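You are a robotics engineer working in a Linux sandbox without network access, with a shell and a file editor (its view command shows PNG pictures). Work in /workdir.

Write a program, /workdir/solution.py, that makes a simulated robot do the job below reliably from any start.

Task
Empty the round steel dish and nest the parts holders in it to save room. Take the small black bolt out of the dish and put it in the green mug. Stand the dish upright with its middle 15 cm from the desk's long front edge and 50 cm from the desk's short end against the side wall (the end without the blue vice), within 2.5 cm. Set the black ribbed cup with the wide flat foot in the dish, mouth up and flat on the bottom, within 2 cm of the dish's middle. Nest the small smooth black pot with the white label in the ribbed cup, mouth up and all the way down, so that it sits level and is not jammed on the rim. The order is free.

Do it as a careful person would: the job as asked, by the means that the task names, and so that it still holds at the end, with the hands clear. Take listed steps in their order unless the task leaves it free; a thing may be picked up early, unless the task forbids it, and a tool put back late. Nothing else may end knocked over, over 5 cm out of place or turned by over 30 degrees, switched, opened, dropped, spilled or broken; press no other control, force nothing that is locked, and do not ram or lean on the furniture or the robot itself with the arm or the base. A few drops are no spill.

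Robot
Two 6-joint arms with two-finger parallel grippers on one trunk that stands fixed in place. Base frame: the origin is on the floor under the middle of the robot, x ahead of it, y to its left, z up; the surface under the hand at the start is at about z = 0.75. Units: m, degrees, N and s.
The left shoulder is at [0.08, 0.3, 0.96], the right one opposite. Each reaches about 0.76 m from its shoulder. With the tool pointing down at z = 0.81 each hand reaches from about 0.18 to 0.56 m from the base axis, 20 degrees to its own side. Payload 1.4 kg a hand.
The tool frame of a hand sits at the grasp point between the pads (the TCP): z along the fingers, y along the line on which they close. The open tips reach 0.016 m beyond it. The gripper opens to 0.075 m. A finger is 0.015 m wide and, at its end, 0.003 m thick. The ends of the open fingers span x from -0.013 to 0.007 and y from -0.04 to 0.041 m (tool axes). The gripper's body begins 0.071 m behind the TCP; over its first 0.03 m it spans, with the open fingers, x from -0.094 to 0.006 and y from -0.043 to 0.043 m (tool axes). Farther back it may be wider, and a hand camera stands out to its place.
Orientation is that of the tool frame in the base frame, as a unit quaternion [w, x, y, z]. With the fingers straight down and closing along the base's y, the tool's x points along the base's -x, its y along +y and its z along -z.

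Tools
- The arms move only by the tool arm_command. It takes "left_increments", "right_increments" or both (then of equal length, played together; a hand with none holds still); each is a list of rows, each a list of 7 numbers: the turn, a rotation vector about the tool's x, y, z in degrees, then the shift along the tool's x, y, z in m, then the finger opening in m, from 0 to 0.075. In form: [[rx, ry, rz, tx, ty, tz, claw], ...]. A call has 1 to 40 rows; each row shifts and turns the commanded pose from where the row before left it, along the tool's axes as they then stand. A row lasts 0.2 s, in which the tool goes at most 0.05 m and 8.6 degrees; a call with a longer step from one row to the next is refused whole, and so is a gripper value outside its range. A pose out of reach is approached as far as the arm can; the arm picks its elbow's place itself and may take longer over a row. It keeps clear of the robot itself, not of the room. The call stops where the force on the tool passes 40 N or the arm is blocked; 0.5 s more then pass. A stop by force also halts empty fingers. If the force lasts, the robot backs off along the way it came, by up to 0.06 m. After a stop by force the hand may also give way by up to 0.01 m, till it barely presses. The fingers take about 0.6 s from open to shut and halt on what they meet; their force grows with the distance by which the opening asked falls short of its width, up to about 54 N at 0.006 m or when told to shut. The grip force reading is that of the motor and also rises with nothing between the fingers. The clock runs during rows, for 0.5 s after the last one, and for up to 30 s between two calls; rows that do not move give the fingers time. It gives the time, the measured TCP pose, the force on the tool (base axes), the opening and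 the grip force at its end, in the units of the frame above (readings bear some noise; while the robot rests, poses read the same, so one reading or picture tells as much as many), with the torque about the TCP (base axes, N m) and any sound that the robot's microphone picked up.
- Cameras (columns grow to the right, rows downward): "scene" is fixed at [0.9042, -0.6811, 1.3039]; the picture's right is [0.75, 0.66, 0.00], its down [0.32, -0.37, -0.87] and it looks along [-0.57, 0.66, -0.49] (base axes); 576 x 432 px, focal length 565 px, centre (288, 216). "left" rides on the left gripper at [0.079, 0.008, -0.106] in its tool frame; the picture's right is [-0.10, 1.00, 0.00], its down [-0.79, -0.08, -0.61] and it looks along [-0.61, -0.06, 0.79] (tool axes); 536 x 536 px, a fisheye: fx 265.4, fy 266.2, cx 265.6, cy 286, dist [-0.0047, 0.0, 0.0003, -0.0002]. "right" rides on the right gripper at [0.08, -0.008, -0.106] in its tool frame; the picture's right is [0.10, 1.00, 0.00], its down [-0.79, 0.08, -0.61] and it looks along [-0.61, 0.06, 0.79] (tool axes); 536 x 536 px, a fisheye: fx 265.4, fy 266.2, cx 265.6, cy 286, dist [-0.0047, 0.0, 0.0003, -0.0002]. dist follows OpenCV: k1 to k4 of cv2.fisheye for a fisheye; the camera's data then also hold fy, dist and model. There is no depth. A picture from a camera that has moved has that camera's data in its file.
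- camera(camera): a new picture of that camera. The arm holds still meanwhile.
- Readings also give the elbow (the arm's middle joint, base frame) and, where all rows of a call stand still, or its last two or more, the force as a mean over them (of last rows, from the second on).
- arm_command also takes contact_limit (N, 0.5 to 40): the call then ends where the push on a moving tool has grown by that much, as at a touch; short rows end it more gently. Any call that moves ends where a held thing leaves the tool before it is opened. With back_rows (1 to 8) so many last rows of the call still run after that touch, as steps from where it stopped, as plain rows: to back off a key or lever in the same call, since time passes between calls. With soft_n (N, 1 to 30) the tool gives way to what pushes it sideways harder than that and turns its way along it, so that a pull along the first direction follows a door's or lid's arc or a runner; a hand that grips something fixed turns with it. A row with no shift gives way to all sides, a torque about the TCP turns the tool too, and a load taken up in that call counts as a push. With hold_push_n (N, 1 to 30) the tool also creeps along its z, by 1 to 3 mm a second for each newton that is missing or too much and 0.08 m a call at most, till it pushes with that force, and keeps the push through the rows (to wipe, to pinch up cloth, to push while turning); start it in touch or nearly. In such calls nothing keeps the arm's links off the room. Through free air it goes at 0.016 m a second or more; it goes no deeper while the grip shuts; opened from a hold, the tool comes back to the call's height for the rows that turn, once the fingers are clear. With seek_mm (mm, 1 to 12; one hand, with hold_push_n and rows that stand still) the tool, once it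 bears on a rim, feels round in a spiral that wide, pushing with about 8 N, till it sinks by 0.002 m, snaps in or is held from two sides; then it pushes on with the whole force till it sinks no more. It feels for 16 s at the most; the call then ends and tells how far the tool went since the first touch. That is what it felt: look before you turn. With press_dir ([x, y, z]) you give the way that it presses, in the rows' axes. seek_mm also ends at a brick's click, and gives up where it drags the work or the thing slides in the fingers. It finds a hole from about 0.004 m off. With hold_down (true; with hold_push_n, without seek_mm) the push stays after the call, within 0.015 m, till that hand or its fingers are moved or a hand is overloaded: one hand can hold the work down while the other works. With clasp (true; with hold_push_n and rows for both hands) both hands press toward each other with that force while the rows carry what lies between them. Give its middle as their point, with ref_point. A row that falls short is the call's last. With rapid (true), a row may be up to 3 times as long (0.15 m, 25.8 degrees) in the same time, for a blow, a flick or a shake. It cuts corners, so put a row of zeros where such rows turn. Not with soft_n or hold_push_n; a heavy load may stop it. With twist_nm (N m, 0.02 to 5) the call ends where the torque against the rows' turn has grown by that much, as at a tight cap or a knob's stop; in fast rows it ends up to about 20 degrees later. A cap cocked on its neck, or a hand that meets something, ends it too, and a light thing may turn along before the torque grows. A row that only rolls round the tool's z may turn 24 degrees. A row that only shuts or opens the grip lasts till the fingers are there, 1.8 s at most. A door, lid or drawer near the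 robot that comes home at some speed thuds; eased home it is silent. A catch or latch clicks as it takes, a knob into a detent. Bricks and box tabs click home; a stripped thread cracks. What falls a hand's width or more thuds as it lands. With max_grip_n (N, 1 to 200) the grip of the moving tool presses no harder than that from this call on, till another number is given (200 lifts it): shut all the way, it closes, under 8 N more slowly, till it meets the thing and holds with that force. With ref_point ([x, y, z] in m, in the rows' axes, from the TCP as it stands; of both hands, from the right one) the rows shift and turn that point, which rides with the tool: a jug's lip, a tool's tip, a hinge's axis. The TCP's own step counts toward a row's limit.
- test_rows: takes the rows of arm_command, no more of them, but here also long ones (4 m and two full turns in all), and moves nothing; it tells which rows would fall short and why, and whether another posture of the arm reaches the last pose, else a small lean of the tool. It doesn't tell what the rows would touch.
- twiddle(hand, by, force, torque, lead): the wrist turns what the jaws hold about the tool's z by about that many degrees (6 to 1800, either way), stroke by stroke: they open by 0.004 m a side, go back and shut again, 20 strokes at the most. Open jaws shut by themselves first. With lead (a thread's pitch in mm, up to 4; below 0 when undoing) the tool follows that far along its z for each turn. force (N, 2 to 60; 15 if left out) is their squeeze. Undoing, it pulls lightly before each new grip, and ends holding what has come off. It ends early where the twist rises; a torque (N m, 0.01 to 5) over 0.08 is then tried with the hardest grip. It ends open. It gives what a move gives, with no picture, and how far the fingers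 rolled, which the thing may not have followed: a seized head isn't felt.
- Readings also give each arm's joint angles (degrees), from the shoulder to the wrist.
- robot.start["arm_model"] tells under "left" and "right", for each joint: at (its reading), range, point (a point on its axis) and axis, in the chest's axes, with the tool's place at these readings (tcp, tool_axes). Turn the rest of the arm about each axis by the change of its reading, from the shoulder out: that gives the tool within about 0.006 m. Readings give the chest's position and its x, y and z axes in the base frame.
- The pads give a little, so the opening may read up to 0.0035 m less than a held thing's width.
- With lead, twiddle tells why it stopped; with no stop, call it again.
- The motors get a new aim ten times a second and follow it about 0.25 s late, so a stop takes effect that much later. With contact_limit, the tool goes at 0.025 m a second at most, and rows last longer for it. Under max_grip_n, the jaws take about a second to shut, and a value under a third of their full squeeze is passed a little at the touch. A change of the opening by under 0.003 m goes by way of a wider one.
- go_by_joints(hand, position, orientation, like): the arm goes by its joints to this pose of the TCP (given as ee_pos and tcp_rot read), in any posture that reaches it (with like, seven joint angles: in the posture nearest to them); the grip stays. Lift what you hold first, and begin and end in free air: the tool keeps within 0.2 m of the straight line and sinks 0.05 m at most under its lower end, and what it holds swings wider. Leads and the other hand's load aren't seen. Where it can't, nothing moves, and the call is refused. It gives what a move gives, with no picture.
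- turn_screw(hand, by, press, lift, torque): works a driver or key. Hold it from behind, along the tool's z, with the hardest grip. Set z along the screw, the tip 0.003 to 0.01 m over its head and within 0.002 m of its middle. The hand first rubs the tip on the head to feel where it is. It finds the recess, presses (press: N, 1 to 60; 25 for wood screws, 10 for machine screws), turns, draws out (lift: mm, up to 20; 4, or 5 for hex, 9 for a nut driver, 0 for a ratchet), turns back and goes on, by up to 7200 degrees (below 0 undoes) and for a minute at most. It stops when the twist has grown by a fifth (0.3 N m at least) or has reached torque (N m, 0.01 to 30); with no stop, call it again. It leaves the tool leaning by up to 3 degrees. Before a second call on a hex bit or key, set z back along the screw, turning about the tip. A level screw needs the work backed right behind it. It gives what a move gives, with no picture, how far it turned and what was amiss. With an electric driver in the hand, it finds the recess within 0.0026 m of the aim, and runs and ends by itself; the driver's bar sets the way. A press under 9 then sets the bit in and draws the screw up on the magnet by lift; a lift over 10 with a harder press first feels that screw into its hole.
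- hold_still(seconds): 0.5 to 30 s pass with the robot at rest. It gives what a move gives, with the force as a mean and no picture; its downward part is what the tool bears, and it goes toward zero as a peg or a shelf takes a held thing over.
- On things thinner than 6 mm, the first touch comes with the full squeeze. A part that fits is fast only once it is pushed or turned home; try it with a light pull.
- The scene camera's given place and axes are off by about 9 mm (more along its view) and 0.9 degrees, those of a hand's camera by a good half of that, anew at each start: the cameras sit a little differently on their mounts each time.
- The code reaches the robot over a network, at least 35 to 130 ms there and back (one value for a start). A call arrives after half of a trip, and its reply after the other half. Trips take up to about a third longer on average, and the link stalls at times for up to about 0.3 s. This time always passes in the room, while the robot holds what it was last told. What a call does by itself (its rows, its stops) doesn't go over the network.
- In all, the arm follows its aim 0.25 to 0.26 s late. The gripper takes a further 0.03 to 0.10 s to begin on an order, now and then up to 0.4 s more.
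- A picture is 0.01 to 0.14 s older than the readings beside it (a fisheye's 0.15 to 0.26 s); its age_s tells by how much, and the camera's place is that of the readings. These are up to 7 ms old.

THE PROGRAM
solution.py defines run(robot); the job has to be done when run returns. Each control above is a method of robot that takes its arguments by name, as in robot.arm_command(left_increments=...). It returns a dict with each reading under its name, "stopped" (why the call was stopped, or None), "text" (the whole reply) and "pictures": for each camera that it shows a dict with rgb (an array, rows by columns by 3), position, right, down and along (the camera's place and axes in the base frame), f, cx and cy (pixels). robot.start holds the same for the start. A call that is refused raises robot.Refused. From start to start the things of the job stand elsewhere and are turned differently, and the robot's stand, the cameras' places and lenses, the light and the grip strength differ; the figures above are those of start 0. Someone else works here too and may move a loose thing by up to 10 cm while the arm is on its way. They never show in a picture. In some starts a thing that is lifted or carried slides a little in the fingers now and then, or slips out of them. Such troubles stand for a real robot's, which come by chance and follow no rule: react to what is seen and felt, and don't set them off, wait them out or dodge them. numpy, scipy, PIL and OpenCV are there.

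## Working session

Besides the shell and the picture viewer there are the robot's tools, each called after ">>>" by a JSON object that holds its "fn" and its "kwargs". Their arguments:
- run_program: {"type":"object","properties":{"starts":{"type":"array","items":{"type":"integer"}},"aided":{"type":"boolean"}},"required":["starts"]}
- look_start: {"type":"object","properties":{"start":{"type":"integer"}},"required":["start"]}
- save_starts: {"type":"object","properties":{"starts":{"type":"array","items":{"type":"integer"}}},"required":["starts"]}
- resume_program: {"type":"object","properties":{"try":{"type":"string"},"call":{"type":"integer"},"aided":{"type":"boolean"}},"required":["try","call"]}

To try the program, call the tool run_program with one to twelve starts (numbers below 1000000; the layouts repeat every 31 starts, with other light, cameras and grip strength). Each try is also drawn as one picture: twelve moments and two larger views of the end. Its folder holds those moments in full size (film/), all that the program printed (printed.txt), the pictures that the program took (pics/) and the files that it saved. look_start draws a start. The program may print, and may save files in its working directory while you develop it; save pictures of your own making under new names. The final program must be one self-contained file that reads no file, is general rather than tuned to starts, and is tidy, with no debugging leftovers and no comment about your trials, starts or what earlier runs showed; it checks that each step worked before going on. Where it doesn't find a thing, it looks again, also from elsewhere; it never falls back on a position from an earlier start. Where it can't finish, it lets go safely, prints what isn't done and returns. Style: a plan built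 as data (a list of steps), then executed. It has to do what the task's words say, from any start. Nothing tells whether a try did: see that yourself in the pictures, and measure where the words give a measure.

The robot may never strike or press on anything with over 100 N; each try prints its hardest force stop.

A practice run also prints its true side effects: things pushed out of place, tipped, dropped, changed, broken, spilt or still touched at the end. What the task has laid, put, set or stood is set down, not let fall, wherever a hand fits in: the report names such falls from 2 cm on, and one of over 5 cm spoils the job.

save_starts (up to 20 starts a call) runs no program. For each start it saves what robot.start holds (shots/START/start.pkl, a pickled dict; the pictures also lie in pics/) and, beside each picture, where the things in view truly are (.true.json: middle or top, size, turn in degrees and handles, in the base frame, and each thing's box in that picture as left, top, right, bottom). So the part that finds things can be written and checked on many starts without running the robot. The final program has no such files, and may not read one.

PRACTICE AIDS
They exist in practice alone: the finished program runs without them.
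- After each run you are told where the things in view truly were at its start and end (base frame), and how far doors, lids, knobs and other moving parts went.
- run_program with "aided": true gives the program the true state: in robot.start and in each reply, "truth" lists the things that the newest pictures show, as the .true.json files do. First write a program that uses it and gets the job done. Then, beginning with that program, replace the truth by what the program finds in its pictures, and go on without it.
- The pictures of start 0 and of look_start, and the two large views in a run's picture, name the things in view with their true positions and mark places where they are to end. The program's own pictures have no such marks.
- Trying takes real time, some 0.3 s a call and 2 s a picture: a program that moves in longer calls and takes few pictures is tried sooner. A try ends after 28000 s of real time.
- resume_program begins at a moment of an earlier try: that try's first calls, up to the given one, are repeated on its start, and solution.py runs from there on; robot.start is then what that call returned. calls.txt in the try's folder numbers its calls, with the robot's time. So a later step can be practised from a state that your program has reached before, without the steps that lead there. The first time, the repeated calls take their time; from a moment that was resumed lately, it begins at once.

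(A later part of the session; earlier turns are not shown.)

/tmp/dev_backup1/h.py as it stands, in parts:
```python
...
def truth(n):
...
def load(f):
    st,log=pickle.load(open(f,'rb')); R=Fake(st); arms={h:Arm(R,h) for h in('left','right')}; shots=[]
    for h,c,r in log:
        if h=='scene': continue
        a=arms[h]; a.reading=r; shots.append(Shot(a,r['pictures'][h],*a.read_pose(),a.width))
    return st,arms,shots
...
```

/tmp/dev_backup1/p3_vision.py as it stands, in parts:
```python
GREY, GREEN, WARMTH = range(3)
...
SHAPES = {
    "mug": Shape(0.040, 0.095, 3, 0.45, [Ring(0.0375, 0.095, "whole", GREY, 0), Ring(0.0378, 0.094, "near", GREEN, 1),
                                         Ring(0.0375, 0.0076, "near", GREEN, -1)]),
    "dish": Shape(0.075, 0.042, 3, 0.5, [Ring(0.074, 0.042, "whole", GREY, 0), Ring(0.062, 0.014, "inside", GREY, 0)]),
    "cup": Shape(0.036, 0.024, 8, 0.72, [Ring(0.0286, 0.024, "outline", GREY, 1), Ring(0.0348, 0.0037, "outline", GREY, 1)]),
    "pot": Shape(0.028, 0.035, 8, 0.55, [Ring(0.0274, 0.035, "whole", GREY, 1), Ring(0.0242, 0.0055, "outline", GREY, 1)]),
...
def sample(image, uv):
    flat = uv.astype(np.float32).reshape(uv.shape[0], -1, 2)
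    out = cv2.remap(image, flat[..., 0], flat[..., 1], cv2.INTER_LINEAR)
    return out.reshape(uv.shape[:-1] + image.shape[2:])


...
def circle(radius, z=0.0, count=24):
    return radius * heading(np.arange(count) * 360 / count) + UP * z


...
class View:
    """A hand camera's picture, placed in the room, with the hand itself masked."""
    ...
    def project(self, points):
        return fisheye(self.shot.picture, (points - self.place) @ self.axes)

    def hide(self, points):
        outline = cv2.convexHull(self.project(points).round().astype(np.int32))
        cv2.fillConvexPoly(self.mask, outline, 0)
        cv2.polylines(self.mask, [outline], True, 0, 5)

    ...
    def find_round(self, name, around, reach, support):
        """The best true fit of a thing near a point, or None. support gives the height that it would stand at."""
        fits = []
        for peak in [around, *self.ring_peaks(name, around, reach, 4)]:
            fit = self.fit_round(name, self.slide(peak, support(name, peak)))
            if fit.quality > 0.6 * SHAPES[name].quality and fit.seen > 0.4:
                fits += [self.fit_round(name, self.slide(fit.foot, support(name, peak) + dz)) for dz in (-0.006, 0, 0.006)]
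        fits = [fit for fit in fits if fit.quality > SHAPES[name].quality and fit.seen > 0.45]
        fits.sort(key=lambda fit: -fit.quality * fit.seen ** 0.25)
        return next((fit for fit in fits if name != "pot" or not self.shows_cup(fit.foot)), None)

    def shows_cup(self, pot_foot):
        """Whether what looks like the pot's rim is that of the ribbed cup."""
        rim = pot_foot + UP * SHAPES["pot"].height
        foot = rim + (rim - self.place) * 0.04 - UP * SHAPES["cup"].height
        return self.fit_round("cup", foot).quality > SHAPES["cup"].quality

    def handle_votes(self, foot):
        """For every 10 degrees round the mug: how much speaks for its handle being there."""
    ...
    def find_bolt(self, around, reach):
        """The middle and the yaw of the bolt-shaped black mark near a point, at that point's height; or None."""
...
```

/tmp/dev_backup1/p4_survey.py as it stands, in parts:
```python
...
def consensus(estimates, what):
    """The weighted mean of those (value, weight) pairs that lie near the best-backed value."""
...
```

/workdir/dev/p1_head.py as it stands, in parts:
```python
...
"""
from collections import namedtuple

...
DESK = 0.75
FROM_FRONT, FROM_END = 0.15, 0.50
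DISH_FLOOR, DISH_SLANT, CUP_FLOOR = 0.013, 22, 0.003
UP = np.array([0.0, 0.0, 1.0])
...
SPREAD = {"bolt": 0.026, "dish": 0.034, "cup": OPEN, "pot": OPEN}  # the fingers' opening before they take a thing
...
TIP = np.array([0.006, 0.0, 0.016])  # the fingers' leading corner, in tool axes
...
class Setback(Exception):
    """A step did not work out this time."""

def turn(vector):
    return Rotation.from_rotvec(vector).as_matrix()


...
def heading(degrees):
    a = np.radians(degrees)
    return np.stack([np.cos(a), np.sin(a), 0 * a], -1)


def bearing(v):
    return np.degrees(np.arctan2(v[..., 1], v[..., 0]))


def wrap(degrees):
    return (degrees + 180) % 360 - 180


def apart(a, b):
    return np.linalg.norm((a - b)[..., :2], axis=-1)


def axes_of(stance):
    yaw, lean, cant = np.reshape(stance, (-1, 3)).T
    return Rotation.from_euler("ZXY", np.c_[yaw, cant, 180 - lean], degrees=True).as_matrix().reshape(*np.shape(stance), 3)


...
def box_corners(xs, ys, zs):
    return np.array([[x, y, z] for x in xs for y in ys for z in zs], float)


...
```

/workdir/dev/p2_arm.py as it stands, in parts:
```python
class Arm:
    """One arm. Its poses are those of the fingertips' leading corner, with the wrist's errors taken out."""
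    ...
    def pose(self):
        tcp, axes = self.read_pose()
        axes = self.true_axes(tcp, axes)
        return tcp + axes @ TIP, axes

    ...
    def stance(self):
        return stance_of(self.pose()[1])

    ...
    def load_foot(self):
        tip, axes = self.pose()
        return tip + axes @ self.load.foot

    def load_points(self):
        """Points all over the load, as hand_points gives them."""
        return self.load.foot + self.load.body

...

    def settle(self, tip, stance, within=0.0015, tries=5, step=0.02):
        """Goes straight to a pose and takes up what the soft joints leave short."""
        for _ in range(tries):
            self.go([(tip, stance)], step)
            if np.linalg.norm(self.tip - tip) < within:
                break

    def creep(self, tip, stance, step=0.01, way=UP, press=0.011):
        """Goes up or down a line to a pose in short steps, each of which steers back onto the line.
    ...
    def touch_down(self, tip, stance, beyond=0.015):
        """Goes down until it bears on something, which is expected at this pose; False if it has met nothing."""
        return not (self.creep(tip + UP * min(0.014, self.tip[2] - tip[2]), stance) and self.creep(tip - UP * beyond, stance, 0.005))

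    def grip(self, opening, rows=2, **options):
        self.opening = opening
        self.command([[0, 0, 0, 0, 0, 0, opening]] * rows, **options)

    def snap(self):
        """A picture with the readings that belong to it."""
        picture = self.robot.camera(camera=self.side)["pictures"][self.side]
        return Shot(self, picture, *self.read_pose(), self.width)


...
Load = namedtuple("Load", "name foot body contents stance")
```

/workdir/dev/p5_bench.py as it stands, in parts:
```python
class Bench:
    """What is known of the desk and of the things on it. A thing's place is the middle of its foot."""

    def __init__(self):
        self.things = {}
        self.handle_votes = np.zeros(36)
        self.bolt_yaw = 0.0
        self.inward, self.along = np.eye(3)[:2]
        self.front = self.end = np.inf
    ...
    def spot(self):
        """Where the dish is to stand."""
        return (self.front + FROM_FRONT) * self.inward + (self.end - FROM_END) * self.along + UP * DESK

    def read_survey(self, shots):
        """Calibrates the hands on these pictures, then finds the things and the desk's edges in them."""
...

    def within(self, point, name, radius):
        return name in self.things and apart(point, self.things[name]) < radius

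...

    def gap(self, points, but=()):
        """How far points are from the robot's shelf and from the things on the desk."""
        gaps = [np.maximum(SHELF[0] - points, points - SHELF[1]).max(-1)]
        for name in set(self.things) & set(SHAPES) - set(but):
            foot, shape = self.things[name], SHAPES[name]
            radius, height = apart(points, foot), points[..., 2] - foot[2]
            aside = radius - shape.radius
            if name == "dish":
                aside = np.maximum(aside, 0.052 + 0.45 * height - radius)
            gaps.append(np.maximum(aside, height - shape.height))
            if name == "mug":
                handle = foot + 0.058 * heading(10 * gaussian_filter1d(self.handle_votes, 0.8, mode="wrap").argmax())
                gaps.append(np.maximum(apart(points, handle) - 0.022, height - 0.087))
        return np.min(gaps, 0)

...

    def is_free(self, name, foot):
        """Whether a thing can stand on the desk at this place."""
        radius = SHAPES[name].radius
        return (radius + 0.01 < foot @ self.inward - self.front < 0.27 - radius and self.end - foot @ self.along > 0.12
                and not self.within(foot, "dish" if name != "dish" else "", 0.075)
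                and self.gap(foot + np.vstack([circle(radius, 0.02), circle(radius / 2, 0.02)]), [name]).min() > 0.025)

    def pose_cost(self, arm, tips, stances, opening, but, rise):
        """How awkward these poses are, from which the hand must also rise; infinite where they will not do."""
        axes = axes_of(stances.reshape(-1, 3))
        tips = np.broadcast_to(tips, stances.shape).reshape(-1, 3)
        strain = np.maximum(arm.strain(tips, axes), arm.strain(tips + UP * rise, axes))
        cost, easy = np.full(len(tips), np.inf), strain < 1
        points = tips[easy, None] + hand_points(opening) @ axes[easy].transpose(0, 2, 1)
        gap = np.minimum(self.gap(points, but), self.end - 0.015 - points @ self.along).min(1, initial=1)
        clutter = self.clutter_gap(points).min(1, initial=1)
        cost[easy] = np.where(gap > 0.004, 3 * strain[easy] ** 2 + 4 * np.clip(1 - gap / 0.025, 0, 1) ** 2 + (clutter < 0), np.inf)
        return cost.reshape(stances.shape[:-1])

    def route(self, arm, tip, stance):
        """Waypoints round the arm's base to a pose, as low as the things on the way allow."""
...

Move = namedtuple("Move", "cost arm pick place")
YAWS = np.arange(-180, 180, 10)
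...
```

View /workdir/dev/m1.png

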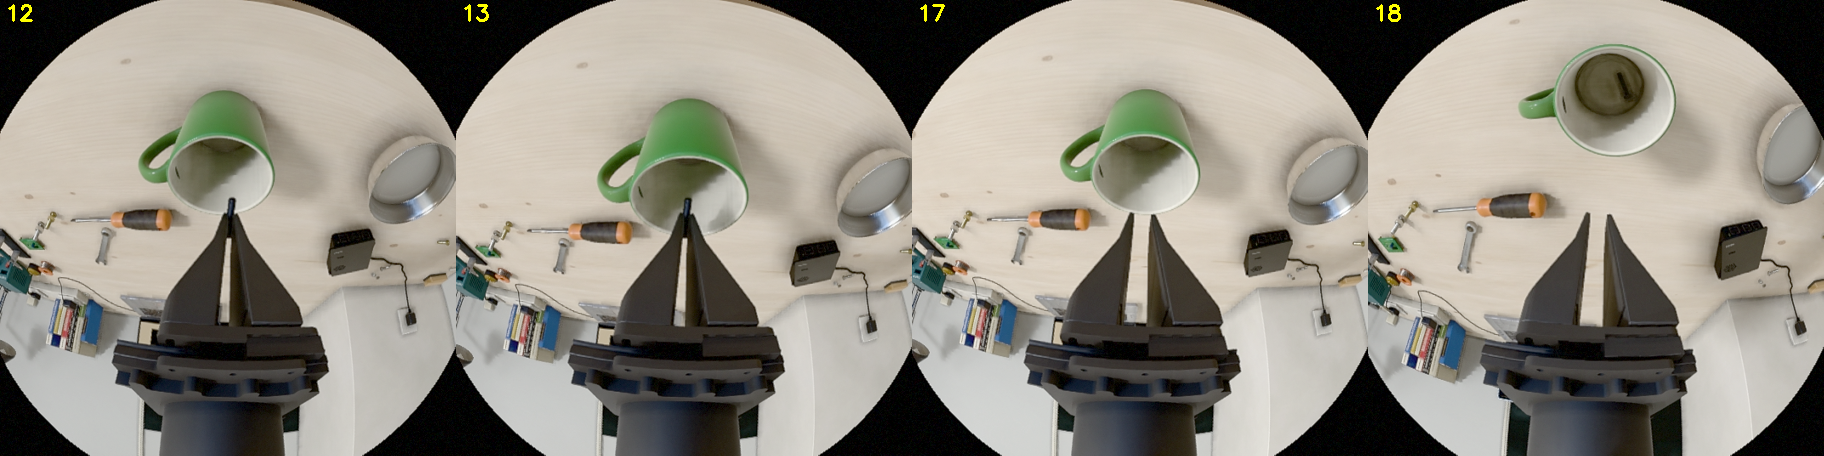

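```bash
cd /workdir && python3 - <<'EOF'
p='dev/p1_head.py'; s=open(p).read()
s=s.replace("DISH_FLOOR, DISH_SLANT, CUP_FLOOR = 0.013, 22, 0.003","FLOORS = {\"mug\": 0.007, \"dish\": 0.013, \"cup\": 0.003}  # how high a thing's inner floor lies above its foot\nDISH_SLANT = 22")
s=s.replace('''def turn(vector)''','''class Moved(Setback):
    """A thing has been moved since the hand set out for it."""


def turn(vector)''')
s=s.replace("from collections import namedtuple","from collections import Counter, namedtuple\nfrom copy import copy")
open(p,'w').write(s)

p='dev/p3_vision.py'; s=open(p).read()
s=s.replace('''        fits = []
        for peak in [around''','''        fits, least = [], SHAPES[name].quality
        if support(name, around) > DESK + 0.008: least = 0.4
        for peak in [around''')
s=s.replace("if fit.quality > 0.6 * SHAPES[name].quality and","if fit.quality > 0.6 * least and").replace("if fit.quality > SHAPES[name].quality and fit.seen > 0.45","if fit.quality > least and fit.seen > 0.45")
s=s.replace('''if name != "pot" or not self.shows_cup(fit.foot)), None)''','''if (name != "pot" or not self.shows_cup(fit.foot)) and (name != "mug" or self.shows_green(fit.foot))), None)

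    def shows_green(self, foot):
        """Whether the wall that a mug at this place turns to the camera is green."""
        side = bearing(self.place - foot) + np.arange(-40, 41, 10)
        uv = self.project(foot + 0.039 * heading(side) + np.array([0.03, 0.05, 0.07])[:, None, None] * UP)
        return np.mean((sample(self.layers[..., GREEN], uv) > 5) & (sample(self.mask, uv) > 0.99)) > 0.3''')
open(p,'w').write(s)

p='dev/p5_bench.py'; s=open(p).read()
a=s.index("    def within(self"); b=s.index("    def gap(self")
s=s[:a]+'''    def locate(self, views):
        """Notes anew where the things are that these overviews show."""
        for name in SHAPES:
            fits = [(view, view.find_round(name, view.place + UP * (DESK - view.place[2]), 0.48, self.support)) for view in views]
            found = [(fit.foot, np.linalg.norm(fit.foot - view.place) ** -4) for view, fit in fits if fit]
            if found:
                self.note(name, consensus(found, name), 0.02)

    def note(self, name, foot, beyond=0.0):
        """Takes a thing's new place if it is that far from the old one. What lay in the thing has gone with it."""
        shift = foot - self.things[name]
        if apart(shift, 0) >= beyond:
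            if apart(shift, 0) > 0.02:
                for other in self.contents(name):
                    self.things[other] = self.things[other] + shift
            self.things[name] = foot

    def within(self, point, name, radius):
        return name in self.things and apart(point, self.things[name]) < radius

    def holder_at(self, name, point):
        """The innermost thing that this one would lie in at that point, or None."""
        return next((other for other in HOLDERS[name] if self.within(point, other, SHAPES[other].radius - 0.008)), None)

    def contents(self, name):
        return [other for other, foot in self.things.items()
                if name in HOLDERS[other] and self.within(foot, name, SHAPES[name].radius - 0.008)]

    def floor(self, name):
        return self.things[name] + UP * FLOORS[name]

    def support(self, name, point):
        """The height of what a thing would stand on at this point."""
        holder = self.holder_at(name, point)
        return self.floor(holder)[2] if holder else DESK

'''+s[b:]
a=s.index("    def is_free(self"); b=s.index("    def pose_cost(self")
s=s[:a]+'''    def free_places(self, name):
        """The places on the desk's front strip where a thing can stand well clear of the others and of the dish's spot."""
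        radius = radius_of(name)
        depths, stretch = np.arange(radius + 0.02, 0.26 - radius, 0.03), np.arange(-0.45, 0.36, 0.03)
        places = (self.spot + (depths[:, None, None] - FROM_FRONT) * self.inward + stretch[:, None] * self.along).reshape(-1, 3)
        free = self.gap(places + UP * 0.02, [name, *self.contents(name)]) > radius + 0.03
        if name != "dish":
            free &= np.minimum(apart(places, self.spot), apart(places, self.things["dish"])) > radius + SHAPES["dish"].radius + 0.03
        return places[free]

    def in_the_way(self):
        """The things that stand where the dish is to go."""
        return [name for name in ("cup", "pot") if self.holder_at(name, self.things[name]) is None
                and self.within(self.spot, name, SHAPES["dish"].radius + SHAPES[name].radius + 0.004)]

'''+s[b:]
a=s.index("Move = namedtuple")
s=s[:a]+'''Move = namedtuple("Move", "cost arm pick place target")
YAWS = np.arange(-180, 180, 10)
TILTS = {"bolt": (np.arange(0, 40, 5), np.arange(-20, 21, 5)), "dish": (np.arange(0, 45, 5), (-DISH_SLANT, DISH_SLANT)),
         "cup": (np.arange(0, 45, 5), (0,)), "pot": (np.arange(0, 45, 5), (0,))}  # the leans and cants to take a thing with
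HOVER = 0.085


def stance_grid(yaws, leans, cants):
    """Stances as a table: a row for each yaw, a column for each tilt."""
    return box_corners(yaws, leans, cants).reshape(len(yaws), -1, 3)


def grip_offset(name, stance):
    """Where the fingertips hold a thing, from its foot."""
    yaw, lean, cant = np.moveaxis(np.asarray(stance), -1, 0)
    if name == "dish":
        return UP * 0.019 - 0.0635 * heading(yaw + 90 * np.sign(cant)) - 0.004 * heading(yaw)
    if name == "bolt":
        return -0.003 * heading(yaw)
    return UP * (0.008 if name == "cup" else 0.024) - (0.006 - 0.0001 * lean[..., None]) * heading(yaw)


def way_out(name, stance):
    """The way by which the open fingers leave a thing, for each unit of height: they follow the dish's slanting wall."""
    return UP - (name == "dish") * 0.25 * heading(stance[0] + 90 * np.sign(stance[2]))


def dip_offset(stance):
    """Where the fingertips are, from the mug's foot, when the shut fingers fill its mouth."""
    return UP * SHAPES["mug"].height - axes_of(stance) @ [-0.018, 0, -0.039] * [1, 1, 0] - UP * 0.052


def grip_cost(bench, arm, name, foot, stances):
    but = [name, *bench.contents(name), *(other for other in ("cup", "pot") if bench.within(foot, other, 0.03))]
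    return bench.pose_cost(arm, foot + grip_offset(name, stances), stances, SPREAD[name], but, HOVER)


def pick_cost(bench, arm, name, stances):
    yaw, lean, cant = np.moveaxis(stances, -1, 0)
    cost = grip_cost(bench, arm, name, bench.things[name], stances)
    if name != "bolt":
        return cost + ((lean - 15) / 25) ** 2
    askew = wrap(2 * (yaw - bench.bolt_yaw)) / 2
    return cost + np.where(abs(askew) < 35, (askew / 22) ** 2, np.inf) + (lean / 25) ** 2 + (cant / 14) ** 2


def best_dip(bench, arm):
    """The cost and the stance of a hand's easiest way into the mug."""
    mug, dips = bench.things["mug"], box_corners(YAWS, np.arange(10, 35, 5), np.arange(-10, 11, 5))
    cost = bench.pose_cost(arm, mug + dip_offset(dips), dips, 0.005, ["mug"], HOVER)
    cost += ((dips[:, 1] - 20) / 10) ** 2 + (dips[:, 2] / 5) ** 2 + abs(wrap(dips[:, 0] - bearing(mug - arm.base))) / 150
    return cost.min(), dips[cost.argmin()]


def direct_move(bench, arms, name, target):
    """The easiest way for one hand to take a thing, unless it holds it, and to bring it to a place; or None."""
    moves = []
    for arm in [arm for arm in arms if arm.load] or arms:
        if arm.load:
            picks, pick = arm.load.stance[None, None], np.zeros((1, 1))
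        else:
            picks = stance_grid(YAWS, *TILTS[name])
            pick = pick_cost(bench, arm, name, picks)
        if bench.holder_at(name, target) == "mug":
            cost, dip = best_dip(bench, arm)
            moves.append(Move(pick.min() + cost, arm, picks.reshape(-1, 3)[pick.argmin()], dip, target))
            continue
        places = picks[0] * [0, 1, 1] + YAWS[:, None, None] * [1, 0, 0]
        before, after = wrap(picks[:, :1, 0] - bearing(bench.things[name] - arm.base)), wrap(YAWS - bearing(target - arm.base))
        rolling = abs(before - after) / 120 + (abs(before) + abs(after)) / 300
        total = pick[:, None] + grip_cost(bench, arm, name, target, places) + rolling[..., None]
        i, j, tilt = np.unravel_index(total.argmin(), total.shape)
        moves.append(Move(total[i, j, tilt], arm, picks[i, tilt], places[j, tilt], target))
    move = min(moves, key=lambda move: move.cost)
    return move if np.isfinite(move.cost) else None


def move_aside(bench, arms, name, onward=None):
    """A short and easy move of a thing to a free place; if asked, to one from which an empty hand can take it onward."""
    empty = [copy(arm) for arm in arms]
    for arm in empty:
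        arm.load = None
    later, moves = copy(bench), []
    ends = [bench.things[name]] + ([] if onward is None else [onward])
    for place in sorted(bench.free_places(name), key=lambda place: sum(apart(place, end) ** 2 for end in ends)):
        later.things = {**bench.things, name: place}
        if (first := direct_move(bench, arms, name, place)) and (onward is None or direct_move(later, empty, name, onward)):
            moves.append(first)
        if len(moves) == 4:
            break
    if not moves:
        raise Setback(f"no hand can move the {name} from where it is")
    return min(moves, key=lambda move: move.cost)


def best_view(bench, arms, point, height, slant):
    """An arm, a fingertip place and a stance from which the camera sees a point from this height and at this slant."""
    stances, views = box_corners(YAWS, np.arange(-10, 31, 10), (0,)), []
    eyes = point + height * (UP - np.tan(np.radians(slant)) * heading(stances[:, 0]))
    for arm in arms:
        tips = eyes - axes_of(stances) @ (arm.camera_place - TIP)
        cost = bench.pose_cost(arm, tips, stances, arm.opening, [], 0) + ((stances[:, 1] + 25 - slant) / 30) ** 2
        cost += abs(wrap(stances[:, 0] - bearing(point - arm.base))) / 150 + 0.5 * (apart(arm.tip, point) > 0.15)
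        views.append((cost.min(), arm, tips[cost.argmin()], stances[cost.argmin()]))
    cost, *view = min(views, key=lambda view: view[0])
    return view if np.isfinite(cost) else None
'''
s=s.replace('''class Bench:''','''# What each thing may lie in, the innermost first.
HOLDERS = {"mug": (), "dish": (), "cup": ("dish",), "pot": ("cup", "dish"), "bolt": ("mug", "dish")}


def radius_of(name):
    return SHAPES[name].radius if name in SHAPES else 0.014


class Bench:''')
open(p,'w').write(s)
EOF
cat > dev/p6_job.py <<'EOF'
# Fingertip places and yaws from which the hands see the desk. Each hand waits at its last one.
LOOKOUTS = {"left": [(0.29, 0.14, 1.00, -35), (0.27, 0.25, 1.01, 10), (0.26, 0.22, 1.01, -10)],
            "right": [(0.29, -0.15, 1.00, 35), (0.27, -0.44, 1.00, -50), (0.31, -0.33, 1.00, -10), (0.26, -0.27, 1.01, 10)]}
# How they are shifted from one round of looking to the next.
LOOKOUT_SHIFTS = [(0, 0, 0, 0), (0.05, 0.03, -0.02, 15), (0.04, -0.03, 0.02, -15)]


class Job:
    def __init__(self, robot):
        self.arms = [Arm(robot, "left"), Arm(robot, "right")]
        self.bench = Bench()
        self.busy = None  # the arm that is out over the desk
        self.shots, self.rounds = [], 0
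        self.bolt_hint = None

    # Moving and looking

    def travel(self, arm, tip, stance):
        if self.busy not in (None, arm):
            self.park()
        self.busy = arm
        path = self.bench.route(arm, tip, stance)
        if path[0][0][2] > arm.tip[2] + 0.003:
            arm.creep(*path[0], step=0.02)
        arm.go(path[1:])
        arm.settle(tip, stance)

    def park(self):
        if self.busy:
            *tip, yaw = LOOKOUTS[self.busy.side][-1]
            self.travel(self.busy, np.array(tip), (yaw, 0, 0))
            self.busy = None

    def look_round(self):
        """Pictures from all lookouts."""
        shift, shots = LOOKOUT_SHIFTS[self.rounds % len(LOOKOUT_SHIFTS)], []
        self.rounds += 1
        for arm in self.arms:
            for *tip, yaw in np.add(LOOKOUTS[arm.side], shift):
                self.travel(arm, np.array(tip), (yaw, 0, 0))
                shots.append(arm.snap())
        return shots

    def look(self, arm, *wanted):
        """Takes a picture and notes where the wanted things are, and any other that has been moved."""
        bench, view = self.bench, View(arm.snap())
        names, seen = list(SHAPES), []
        if arm.load:
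            if arm.load.name in ("cup", "pot"):
                self.gauge(arm, view)
            tip, axes = arm.pose()
            view.hide(tip + arm.load_points() @ axes.T)
            names = [name for name in names if name not in (arm.load.name, *arm.load.contents)]
        for name in names:
            if fit := view.find_round(name, bench.things[name], 0.13, bench.support):
                if name not in wanted and name in ("cup", "pot") and bench.within(fit.foot, "dish", 0.06): continue
                bench.note(name, fit.foot, 0 if name in wanted else 0.01 + 0.08 * apart(fit.foot, view.place))
                seen.append(name)
        if "bolt" in wanted and self.spot_bolt(view, bench.things["bolt"], 0.13):
            seen.append("bolt")
        for name in set(wanted) - set(seen):
            raise Setback(f"the {name} was not seen from close by")

    def gauge(self, arm, view):
        """Notes where the held thing sits in the fingers."""
        foot = arm.load_foot()
        fit = view.find_round(arm.load.name, foot, 0.015, lambda *_: foot[2])
        print("gauge", arm.load.name, fit and (np.round((fit.foot - foot) * 1000, 1), round(fit.quality, 2)))
        if fit and np.linalg.norm(fit.foot - foot) < 0.02:
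            tip, axes = arm.pose()
            arm.load = arm.load._replace(foot=(fit.foot - tip) @ axes)

    def spot_bolt(self, view, around, reach):
        """Looks for the bolt in what holds that point, or else on the desk round it."""
        bench = self.bench
        if holder := bench.holder_at("bolt", around):
            around, reach = bench.floor(holder), SHAPES[holder].radius - 0.012
        found = view.find_bolt(around + UP * 0.0035, reach)
        if found:
            bench.things["bolt"], bench.bolt_yaw = found[0] - UP * 0.0035, found[1]
        return bool(found)

    def approach(self, arm, name, offset, stance, heights):
        """Brings the fingertips down over a point that lies at an offset from a thing, with a look at each height."""
        bench = self.bench
        for height, go, leeway in zip(heights, (self.travel, Arm.creep), (0.025, 0.015)):
            aim = bench.things[name]
            go(arm, aim + offset + UP * height, stance)
            self.look(arm, name)
            if not bench.within(aim, name, leeway):
                raise Moved(f"the {name} was not where it had been")

    # Taking and setting down

    def take(self, arm, name, stance):
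        bench = self.bench
        offset, way = grip_offset(name, stance), way_out(name, stance)
        arm.grip(SPREAD[name])
        self.approach(arm, name, offset + 0.035 * (way - UP), stance, (HOVER, 0.038))
        tip = bench.things[name] + offset
        if name == "bolt":
            arm.touch_down(tip, stance)
            arm.grip(0.012)
            arm.touch_down(tip, stance)
        elif not arm.creep(tip, stance, way=way) and arm.tip[2] > tip[2] + 0.005:
            raise Setback(f"the fingers landed on something before they were round the {name}")
        arm.snap()
        arm.grip(0.0)
        tip, axes = arm.pose()
        foot = bench.things[name] + (tip - offset - bench.things[name]) * [1, 1, 0]
        body = np.vstack([circle(radius_of(name), z) for z in (0, SHAPES[name].height if name in SHAPES else 0.006)])
        arm.load = Load(name, (foot - tip) @ axes, body @ axes, bench.contents(name), stance)
        if arm.holds:
            arm.creep(tip + UP * 0.022, stance)
        if not arm.holds:
            raise Setback(f"the fingers did not get hold of the {name}")
        self.look(arm)

    def release(self, arm, stance):
        name = arm.load.name
        self.bench.note(name, arm.load_foot())
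        arm.grip(SPREAD[name])
        arm.load = None
        arm.snap()
        way = way_out(name, stance)
        arm.creep(arm.tip + 0.035 * way, stance, way=way)
        arm.creep(arm.tip + UP * 0.03, stance, step=0.02)

    def set_down(self, arm, target, stance):
        bench, name = self.bench, arm.load.name
        holder = bench.holder_at(name, target)
        if holder:
            self.approach(arm, holder, UP * FLOORS[holder] - axes_of(stance) @ arm.load.foot, stance,
                          (0.065, 0.05) if holder == "cup" else (0.05,))
            target = bench.floor(holder)
        else:
            self.travel(arm, target - axes_of(stance) @ arm.load.foot + UP * 0.028, stance)
        tip = target - axes_of(stance) @ arm.load.foot
        if holder == "cup":
            arm.creep(tip + UP * 0.027, stance, step=0.006)
            arm.snap()
            arm.creep(tip + UP * 0.012, stance, step=0.004)
            arm.snap()
        touched = arm.touch_down(tip, stance)
        print("set", name, touched, np.round((arm.tip - tip) * 1000, 1))
        arm.snap()
        if not touched:
            raise Setback(f"the {name} met nothing to stand on")
        self.release(arm, stance)
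        self.look(arm, *dict.fromkeys([holder or name, name] if name != "pot" else ["dish"]))

    def drop_in_mug(self, arm, stance):
        """Reaches into the mug as far as the fingers fit, and lets go of the bolt."""
        bench, offset = self.bench, dip_offset(stance)
        self.approach(arm, "mug", offset, stance, (HOVER, 0.066))
        tip = bench.things["mug"] + offset
        arm.creep(tip + UP * 0.016, stance)
        arm.creep(tip, stance, step=0.005, press=0.008)
        print("dip", np.round((arm.tip - tip) * 1000, 1))
        if arm.tip[2] > tip[2] + 0.01 or not arm.holds:
            raise Setback("the bolt did not get down into the mug")
        arm.grip(0.011, rows=3)
        arm.load = None
        arm.grip(0.0)
        self.bolt_hint = bench.things["bolt"] = bench.floor("mug")
        arm.creep(tip + UP * 0.03, stance, step=0.006)
        arm.creep(tip + UP * HOVER, stance, step=0.015)
        self.look(arm, "mug")
        view = best_view(bench, self.arms, bench.floor("mug"), 0.235, 0)
        self.travel(*view)
        print("in mug", self.spot_bolt(View(view[0].snap()), bench.floor("mug"), 0))

    def carry(self, name, target):
        """Brings a thing to a place or, if no one hand reaches both, to a free place on the way there."""
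        move = direct_move(self.bench, self.arms, name, target) or move_aside(self.bench, self.arms, name, target)
        self.play(name, move)

    def play(self, name, move):
        print(name, move.arm.side, round(move.cost, 1), move.pick, move.place)
        if not move.arm.load:
            self.take(move.arm, name, move.pick)
        if self.bench.holder_at(name, move.target) == "mug":
            self.drop_in_mug(move.arm, move.place)
        else:
            self.set_down(move.arm, move.target, move.place)


def run(robot):
    job = Job(robot)
    bench = job.bench
    bench.read_survey(job.look_round())
    bench.things["bolt"], bench.bolt_yaw = bench.floor("dish"), bearing(bench.along)
    for name, target in (("bolt", lambda: bench.floor("mug")), ("dish", lambda: bench.spot), ("cup", lambda: bench.floor("dish")), ("pot", lambda: bench.floor("cup"))):
        for _ in range(3):
            try:
                job.carry(name, target())
                break
            except Moved as e:
                print(e)
    for slant in (40, 20):
        view = best_view(bench, job.arms, bench.things["cup"], 0.17, slant)
        job.travel(*view)
        view[0].snap()
    job.park()


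EOF
python3 - <<'EOF'
p='/workdir/dev/p2_arm.py'; s=open(p).read()
s=s.replace("def settle(self, tip, stance, within=0.0015, tries=5, step=0.02):","def settle(self, tip, stance, within=0.005):")
s=s.replace('''        for _ in range(tries):
            self.go([(tip, stance)], step)
            if np.linalg.norm(self.tip - tip) < within:
                break''','''        for _ in range(3):
            if np.linalg.norm(self.tip - tip) > within:
                self.go([(tip, stance)], 0.02)''')
open(p,'w').write(s)
EOF
cat > dev/t5.py <<'EOF'
from h import *
st,arms,shots=load('runs/008_start3/log.pkl'); A=list(arms.values())
def bench(T):
    b=Bench(); b.things={k:T[k].copy() for k in('dish','mug','cup','pot','bolt')}; b.inward=T['inward']; b.along=np.cross(UP,b.inward); b.front=T['goal']@b.inward-.15; b.end=T['goal']@b.along+.5
    b.handle_votes[int(round(bearing(T['handle'])/10))%36]=1; b.bolt_yaw=T['boltyaw']; return b
f=lambda m: 'NONE' if m is None else f"{m.arm.side[0]} {m.cost:.1f} {wrap(m.pick).astype(int)}>{m.place.astype(int)[0] if (m.pick[1:]==m.place[1:]).all() else m.place.astype(int)}"
if __name__=='__main__':
  for n in range(31):
    T=truth(n); b=bench(T); t0=time.time(); o=[f(direct_move(b,A,'bolt',b.floor('mug')))]; v=best_view(b,A,b.floor('mug'),0.235,0); o.append(str(v and v[2].astype(int))); b.things['bolt']=b.floor('mug'); o.append(f(direct_move(b,A,'dish',b.spot)))
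    b.things['dish']=b.spot; o.append(f(direct_move(b,A,'cup',b.spot+UP*.013))); b.things['cup']=b.spot+UP*.013; o.append(f(direct_move(b,A,'pot',b.spot+UP*.016)))
    print(n,' | '.join(o),'%.1f'%(time.time()-t0))
EOF
dev/build.sh; python3 dev/t5.py
```

```text
0 r 0.4 [90 10 -5]>[ 0 20  0] | [ 80 -10   0] | l 0.3 [-80  20  22]>-60 | l 0.3 [-10  20   0]>-30 | l 0.1 [-10  20   0]>-20 0.2
1 r 0.5 [90 10 -5]>[ 0 20  0] | [100 -10   0] | l 0.3 [-80  20  22]>-60 | l 0.4 [-20  20   0]>-40 | l 0.1 [ 0 20  0]>-20 0.2
2 r 0.4 [90 10 -5]>[-10  20   0] | [-120  -10    0] | l 0.3 [-80  20  22]>-60 | l 0.5 [ 0 25  0]>-20 | l 0.1 [-10  20   0]>-30 0.2
3 r 3.4 [100  15 -15]>[10 20  0] | [100 -10   0] | l 0.4 [ 10  20 -22]>30 | l 0.6 [-10  25   0]>-30 | l 0.2 [10 25  0]>-20 0.1
4 r 0.5 [50  0  0]>[-160   20    0] | [-100  -10    0] | r 0.1 [-30  15 -22]>0 | r 2.8 [20 40  0]>10 | r 0.4 [30 30  0]>10 0.2
5 r 0.2 [90  5 -5]>[-10  20   0] | [ 60 -10   0] | r 0.3 [ 50  20 -22]>70 | l 0.8 [ 0 30  0]>-30 | l 0.2 [-10  25   0]>-30 0.2
6 r 0.0 [90  0  0]>[ 0 20  0] | [ 80 -10   0] | r 0.2 [ 40  20 -22]>60 | l 0.2 [-10  15   0]>-30 | l 0.0 [-10  15   0]>-30 0.3
7 r 0.8 [ 90   0 -10]>[10 20  0] | [110 -10   0] | l 0.3 [-80  20  22]>-60 | l 0.3 [10 20  0]>-20 | l 0.1 [-10  20   0]>-30 0.2
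8 r 0.1 [90  5  0]>[ 0 20  0] | [110 -10   0] | l 0.2 [-70  20  22]>-50 | l 0.2 [-10  10   0]>-30 | l 0.1 [10 15  0]>-30 0.3
9 r 0.0 [90  5  0]>[ 0 20  0] | [ 70 -10   0] | l 0.2 [-20  20 -22]>0 | l 0.2 [10 15  0]>-20 | l 0.0 [-10  15   0]>-30 0.3
10 r 0.7 [40  0  0]>[ 0 20  0] | [-80 -10   0] | r 0.0 [-40  15 -22]>-10 | r 0.6 [-10  25   0]>-20 | r 0.0 [20 15  0]>-10 0.3
11 r 0.1 [90  5  0]>[ 0 20  0] | [ 60 -10   0] | l 0.2 [-70  20  22]>-50 | l 0.2 [10 15  0]>-20 | l 0.1 [ 0 15  0]>-20 0.3
12 r 0.4 [90 10 -5]>[-10  20   0] | [100 -10   0] | l 0.3 [-80  20  22]>-60 | l 0.8 [-70  20   0]>-60 | l 0.1 [ 0 20  0]>-30 0.3
13 r 1.1 [110   5  -5]>[10 20  0] | [ 80 -10   0] | l 0.3 [-80  20  22]>-60 | l 0.3 [10 20  0]>-20 | l 0.1 [ 0 20  0]>-20 0.3
14 r 0.4 [90 10 -5]>[-10  20   0] | [ 80 -10   0] | l 0.3 [-80  20  22]>-60 | l 0.3 [10 20  0]>-30 | l 0.1 [ 0 20  0]>-20 0.3
15 r 1.8 [110   0 -10]>[ 0 20  0] | [ 90 -10   0] | r 0.4 [ 70  20 -22]>90 | l 1.1 [ 0 30  0]>-30 | l 0.7 [-20  35   0]>-30 0.2
16 r 0.4 [90 10 -5]>[ 0 20  0] | [ 90 -10   0] | l 0.3 [-80  20  22]>-60 | l 0.5 [10 25  0]>-20 | l 0.1 [ 0 20  0]>-20 0.3
17 r 0.2 [90  5 -5]>[10 20  0] | [ 60 -10   0] | l 0.1 [-30  20 -22]>-10 | l 0.2 [10 15  0]>-20 | l 0.1 [20 15  0]>-20 0.3
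18 r 1.8 [ 80  20 -10]>[-10  20   0] | [ 90 -10   0] | l 0.5 [ 20  20 -22]>30 | l 0.9 [ 0 25  0]>-20 | l 0.4 [10 30  0]>-20 0.2
19 r 0.4 [90 10 -5]>[ 0 20  0] | [100 -10   0] | l 0.3 [-80  20  22]>-60 | l 0.3 [10 20  0]>-20 | l 0.1 [10 20  0]>-20 0.3
20 r 2.0 [ 80  20 -10]>[-10  20   0] | [100 -10   0] | l 0.5 [ 20  20 -22]>30 | l 0.8 [10 25  0]>-20 | l 0.4 [10 30  0]>-20 0.2
21 r 0.5 [90  0 -5]>[10 20  0] | [ 80 -10   0] | r 0.3 [ 50  20 -22]>70 | l 0.5 [ 0 25  0]>-30 | l 0.2 [-20  25   0]>-30 0.3
22 r 0.0 [90  0  0]>[-10  20   0] | [ 80 -10   0] | r 0.2 [ 40  20 -22]>60 | l 0.2 [10 15  0]>-30 | l 0.0 [ 0 15  0]>-30 0.3
23 r 0.2 [90  5 -5]>[-20  20   0] | [ 90 -10   0] | r 0.3 [ 50  20 -22]>70 | l 0.5 [ 0 25  0]>-30 | l 0.2 [ 0 25  0]>-30 0.2
24 r 1.8 [ 80  20 -10]>[ 0 20  0] | [ 80 -10   0] | l 0.5 [ 20  20 -22]>30 | l 0.9 [ 0 25  0]>-20 | l 0.4 [10 30  0]>-20 0.2
25 r 0.9 [ 90   0 -10]>[10 20  0] | [100 -10   0] | l 0.3 [-80  20  22]>-60 | l 0.5 [10 25  0]>-20 | l 0.1 [ 0 20  0]>-30 0.3
26 r 0.1 [90  0  0]>[10 20  0] | [10  0  0] | l 0.2 [-70  20  22]>-50 | l 0.2 [10 15  0]>-30 | l 0.0 [-10  15   0]>-30 0.3
27 r 2.8 [ 80  25 -10]>[ 0 20  0] | [100 -10   0] | l 0.4 [-80  15  22]>-60 | l 0.5 [10 25  0]>-20 | l 0.3 [ 0 25  0]>-20 0.1
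28 r 0.4 [90 10 -5]>[-10  20   0] | [ 80 -10   0] | l 0.3 [-80  20  22]>-60 | l 0.3 [ 0 20  0]>-30 | l 0.8 [-70  25   0]>-70 0.2
29 r 0.2 [90  5 -5]>[10 20  0] | [10  0  0] | l 0.1 [-30  20 -22]>-10 | l 0.4 [ 0 15  0]>-40 | l 0.0 [ 0 15  0]>-20 0.3
30 r 0.6 [100  10  -5]>[10 20  0] | [ 70 -10   0] | l 0.3 [-80  20  22]>-60 | l 0.5 [40 20  0]>10 | l 0.3 [-40  20   0]>-50 0.2
```

>>> {"fn": "run_program", "kwargs": {"starts": [0,3], "aided": true}}

```text
start 0: the program ran to its end; ended at 246 s after 273 calls; force stops 0; side effects: none; picture: runs/011_start0/film.png
truly, at the start (base frame, m): short five-millimetre bolt middle [0.51, -0.091, 0.767], turned -90.0 degrees; mug middle [0.502, -0.349, 0.797], turned -79.0 degrees; steel parts dish middle [0.51, -0.08, 0.771], turned -90.0 degrees; desk front strip top [0.495, -0.55, 0.75], turned -90.0 degrees; ribbed end cap middle [0.563, 0.26, 0.762], turned 111.0 degrees; small black pot middle [0.405, 0.206, 0.767], turned -80.0 degrees; medium eight-millimetre bolt middle [0.658, 0.223, 0.755], turned -80.0 degrees; cross screwdriver middle [0.665, -0.5, 0.765], turned -82.0 degrees; long eight-millimetre bolt middle [0.651, 0.513, 0.755], turned -100.0 degrees; short eight-millimetre bolt middle [0.716, 0.499, 0.755], turned -60.0 degrees; vented controller lid middle [0.709, -0.072, 0.784], turned -61.0 degrees; black controller box middle [0.716, -0.069, 0.766], turned -69.0 degrees; yellow bolt middle [0.665, -0.64, 0.768], turned -78.0 degrees; yellow nut middle [0.665, -0.64, 0.764], turned -78.0 degrees
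truly, at the end (base frame, m): mug middle [0.502, -0.349, 0.797], turned -79.0 degrees; steel parts dish middle [0.53, 0.101, 0.771], turned -68.0 degrees; desk front strip top [0.495, -0.55, 0.75], turned -90.0 degrees; ribbed end cap middle [0.536, 0.098, 0.776], turned 92.0 degrees; small black pot middle [0.536, 0.098, 0.785], turned -87.0 degrees
truly, parts that move: controller power button slides from 0 (shut) to 2 (open) mm: -0 at the start, -0 to -0 on the way, -0 at the end
bolt right 0.6 [90. 15. -5.] [ 0. 20.  0.]
dip [-0.5 -0.3 -0.8]
in mug False
dish left 0.3 [-80.  20.  22.] [-60.  20.  22.]
set dish True [ 4.3 -1.8 10.1]
cup left 0.3 [ 0. 20.  0.] [-20.  20.   0.]
gauge cup (array([-1.2, -0.1, -0.1]), np.float64(0.85))
gauge cup (array([ 0.4, -0.2, -0.3]), np.float64(0.9))
set cup True [ 2.  -1.4  2. ]
pot left 0.2 [-10.  25.   0.] [-20.  25.   0.]
the pot was not where it had been
pot left 0.2 [-10.  25.   0.] [-20.  25.   0.]
gauge pot (array([-3.2,  0.5,  0. ]), np.float64(0.65))
gauge pot (array([ 1.2, -0.7, -0.7]), np.float64(0.46))
gauge pot None
set pot True [1.9 0.  0.1]

start 3: the program crashed; ended at 161 s after 175 calls; force stops 0; side effects: none; picture: runs/011_start3/film.png
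truly, at the start (base frame, m): short five-millimetre bolt middle [0.56, -0.041, 0.767], turned -90.0 degrees; mug middle [0.476, -0.192, 0.797], turned 126.0 degrees; steel parts dish middle [0.56, -0.03, 0.771], turned -90.0 degrees; desk front strip top [0.545, -0.5, 0.75], turned -90.0 degrees; ribbed end cap middle [0.599, 0.308, 0.762], turned -113.0 degrees; small black pot middle [0.476, 0.397, 0.767], turned 121.0 degrees; medium eight-millimetre bolt middle [0.708, 0.273, 0.755], turned -80.0 degrees; cross screwdriver middle [0.715, -0.45, 0.765], turned -82.0 degrees; long eight-millimetre bolt middle [0.701, 0.563, 0.755], turned -100.0 degrees; yellow bolt middle [0.715, -0.59, 0.768], turned -78.0 degrees; yellow nut middle [0.715, -0.59, 0.764], turned -78.0 degrees
truly, at the end (base frame, m): mug middle [0.476, -0.192, 0.797], turned 126.0 degrees; steel parts dish middle [0.568, 0.15, 0.771], turned -69.0 degrees; desk front strip top [0.545, -0.5, 0.75], turned -90.0 degrees; ribbed end cap middle [0.589, 0.216, 0.804], turned -119.0 degrees; small black pot middle [0.476, 0.397, 0.767], turned 121.0 degrees; medium eight-millimetre bolt middle [0.708, 0.273, 0.755], turned -80.0 degrees; controller power button middle [0.728, 0.01, 0.768], slid to -0.0 (shut 0.0, open 0.002); vented controller lid middle [0.759, -0.022, 0.784], turned -61.0 degrees; black controller box middle [0.766, -0.019, 0.766], turned -69.0 degrees; black controller box cord middle [0.867, 0.228, 0.764]; controller plug middle [0.968, 0.35, 0.88], turned -90.0 degrees; long eight-millimetre bolt middle [0.701, 0.563, 0.755], turned -100.0 degrees
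truly, parts that move: controller power button slides from 0 (shut) to 2 (open) mm: -0 at the start, -0 to -0 on the way, -0 at the end
bolt right 2.9 [ 90.  15. -15.] [10. 20.  0.]
dip [ 0.   0.  -0.3]
in mug True
dish left 0.4 [-80.  20.  22.] [-60.  20.  22.]
set dish True [ 1.6 -0.9 -3.1]
cup left 0.5 [ 0. 25.  0.] [-20.  25.   0.]
gauge cup (array([0.8, 0.1, 1.5]), np.float64(0.85))
Traceback (most recent call last):
  File "solution.py", line 1080, in run
    try: _run(LOG)
         ~~~~^^^^^
  File "solution.py", line 1041, in run
    job.carry(name, target())
    ~~~~~~~~~^^^^^^^^^^^^^^^^
  File "solution.py", line 1021, in carry
    self.play(name, move)
    ~~~~~~~~~^^^^^^^^^^^^
  File "solution.py", line 1030, in play
    self.set_down(move.arm, move.target, move.place)
    ~~~~~~~~~~~~~^^^^^^^^^^^^^^^^^^^^^^^^^^^^^^^^^^^
  File "solution.py", line 978, in set_down
    self.approach(arm, holder, UP * FLOORS[holder] - axes_of(stance) @ arm.load.foot, stance,
    ~~~~~~~~~~~~~^^^^^^^^^^^^^^^^^^^^^^^^^^^^^^^^^^^^^^^^^^^^^^^^^^^^^^^^^^^^^^^^^^^^^^^^^^^^
  File "solution.py", line 933, in approach
    go(arm, aim + offset + UP * height, stance)
    ~~^^^^^^^^^^^^^^^^^^^^^^^^^^^^^^^^^^^^^^^^^
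  File "solution.py", line 870, in travel
    arm.go(path[1:])
    ~~~~~~^^^^^^^^^^
  File "solution.py", line 209, in go
    raise Setback(f"the {self.side} arm was stopped: {self.reading['stopped']}")
<run_path>.Setback: the left arm was stopped: stopped in row 8 (left hand): the held thing left the tool; the commanded pose is now the measured one
```

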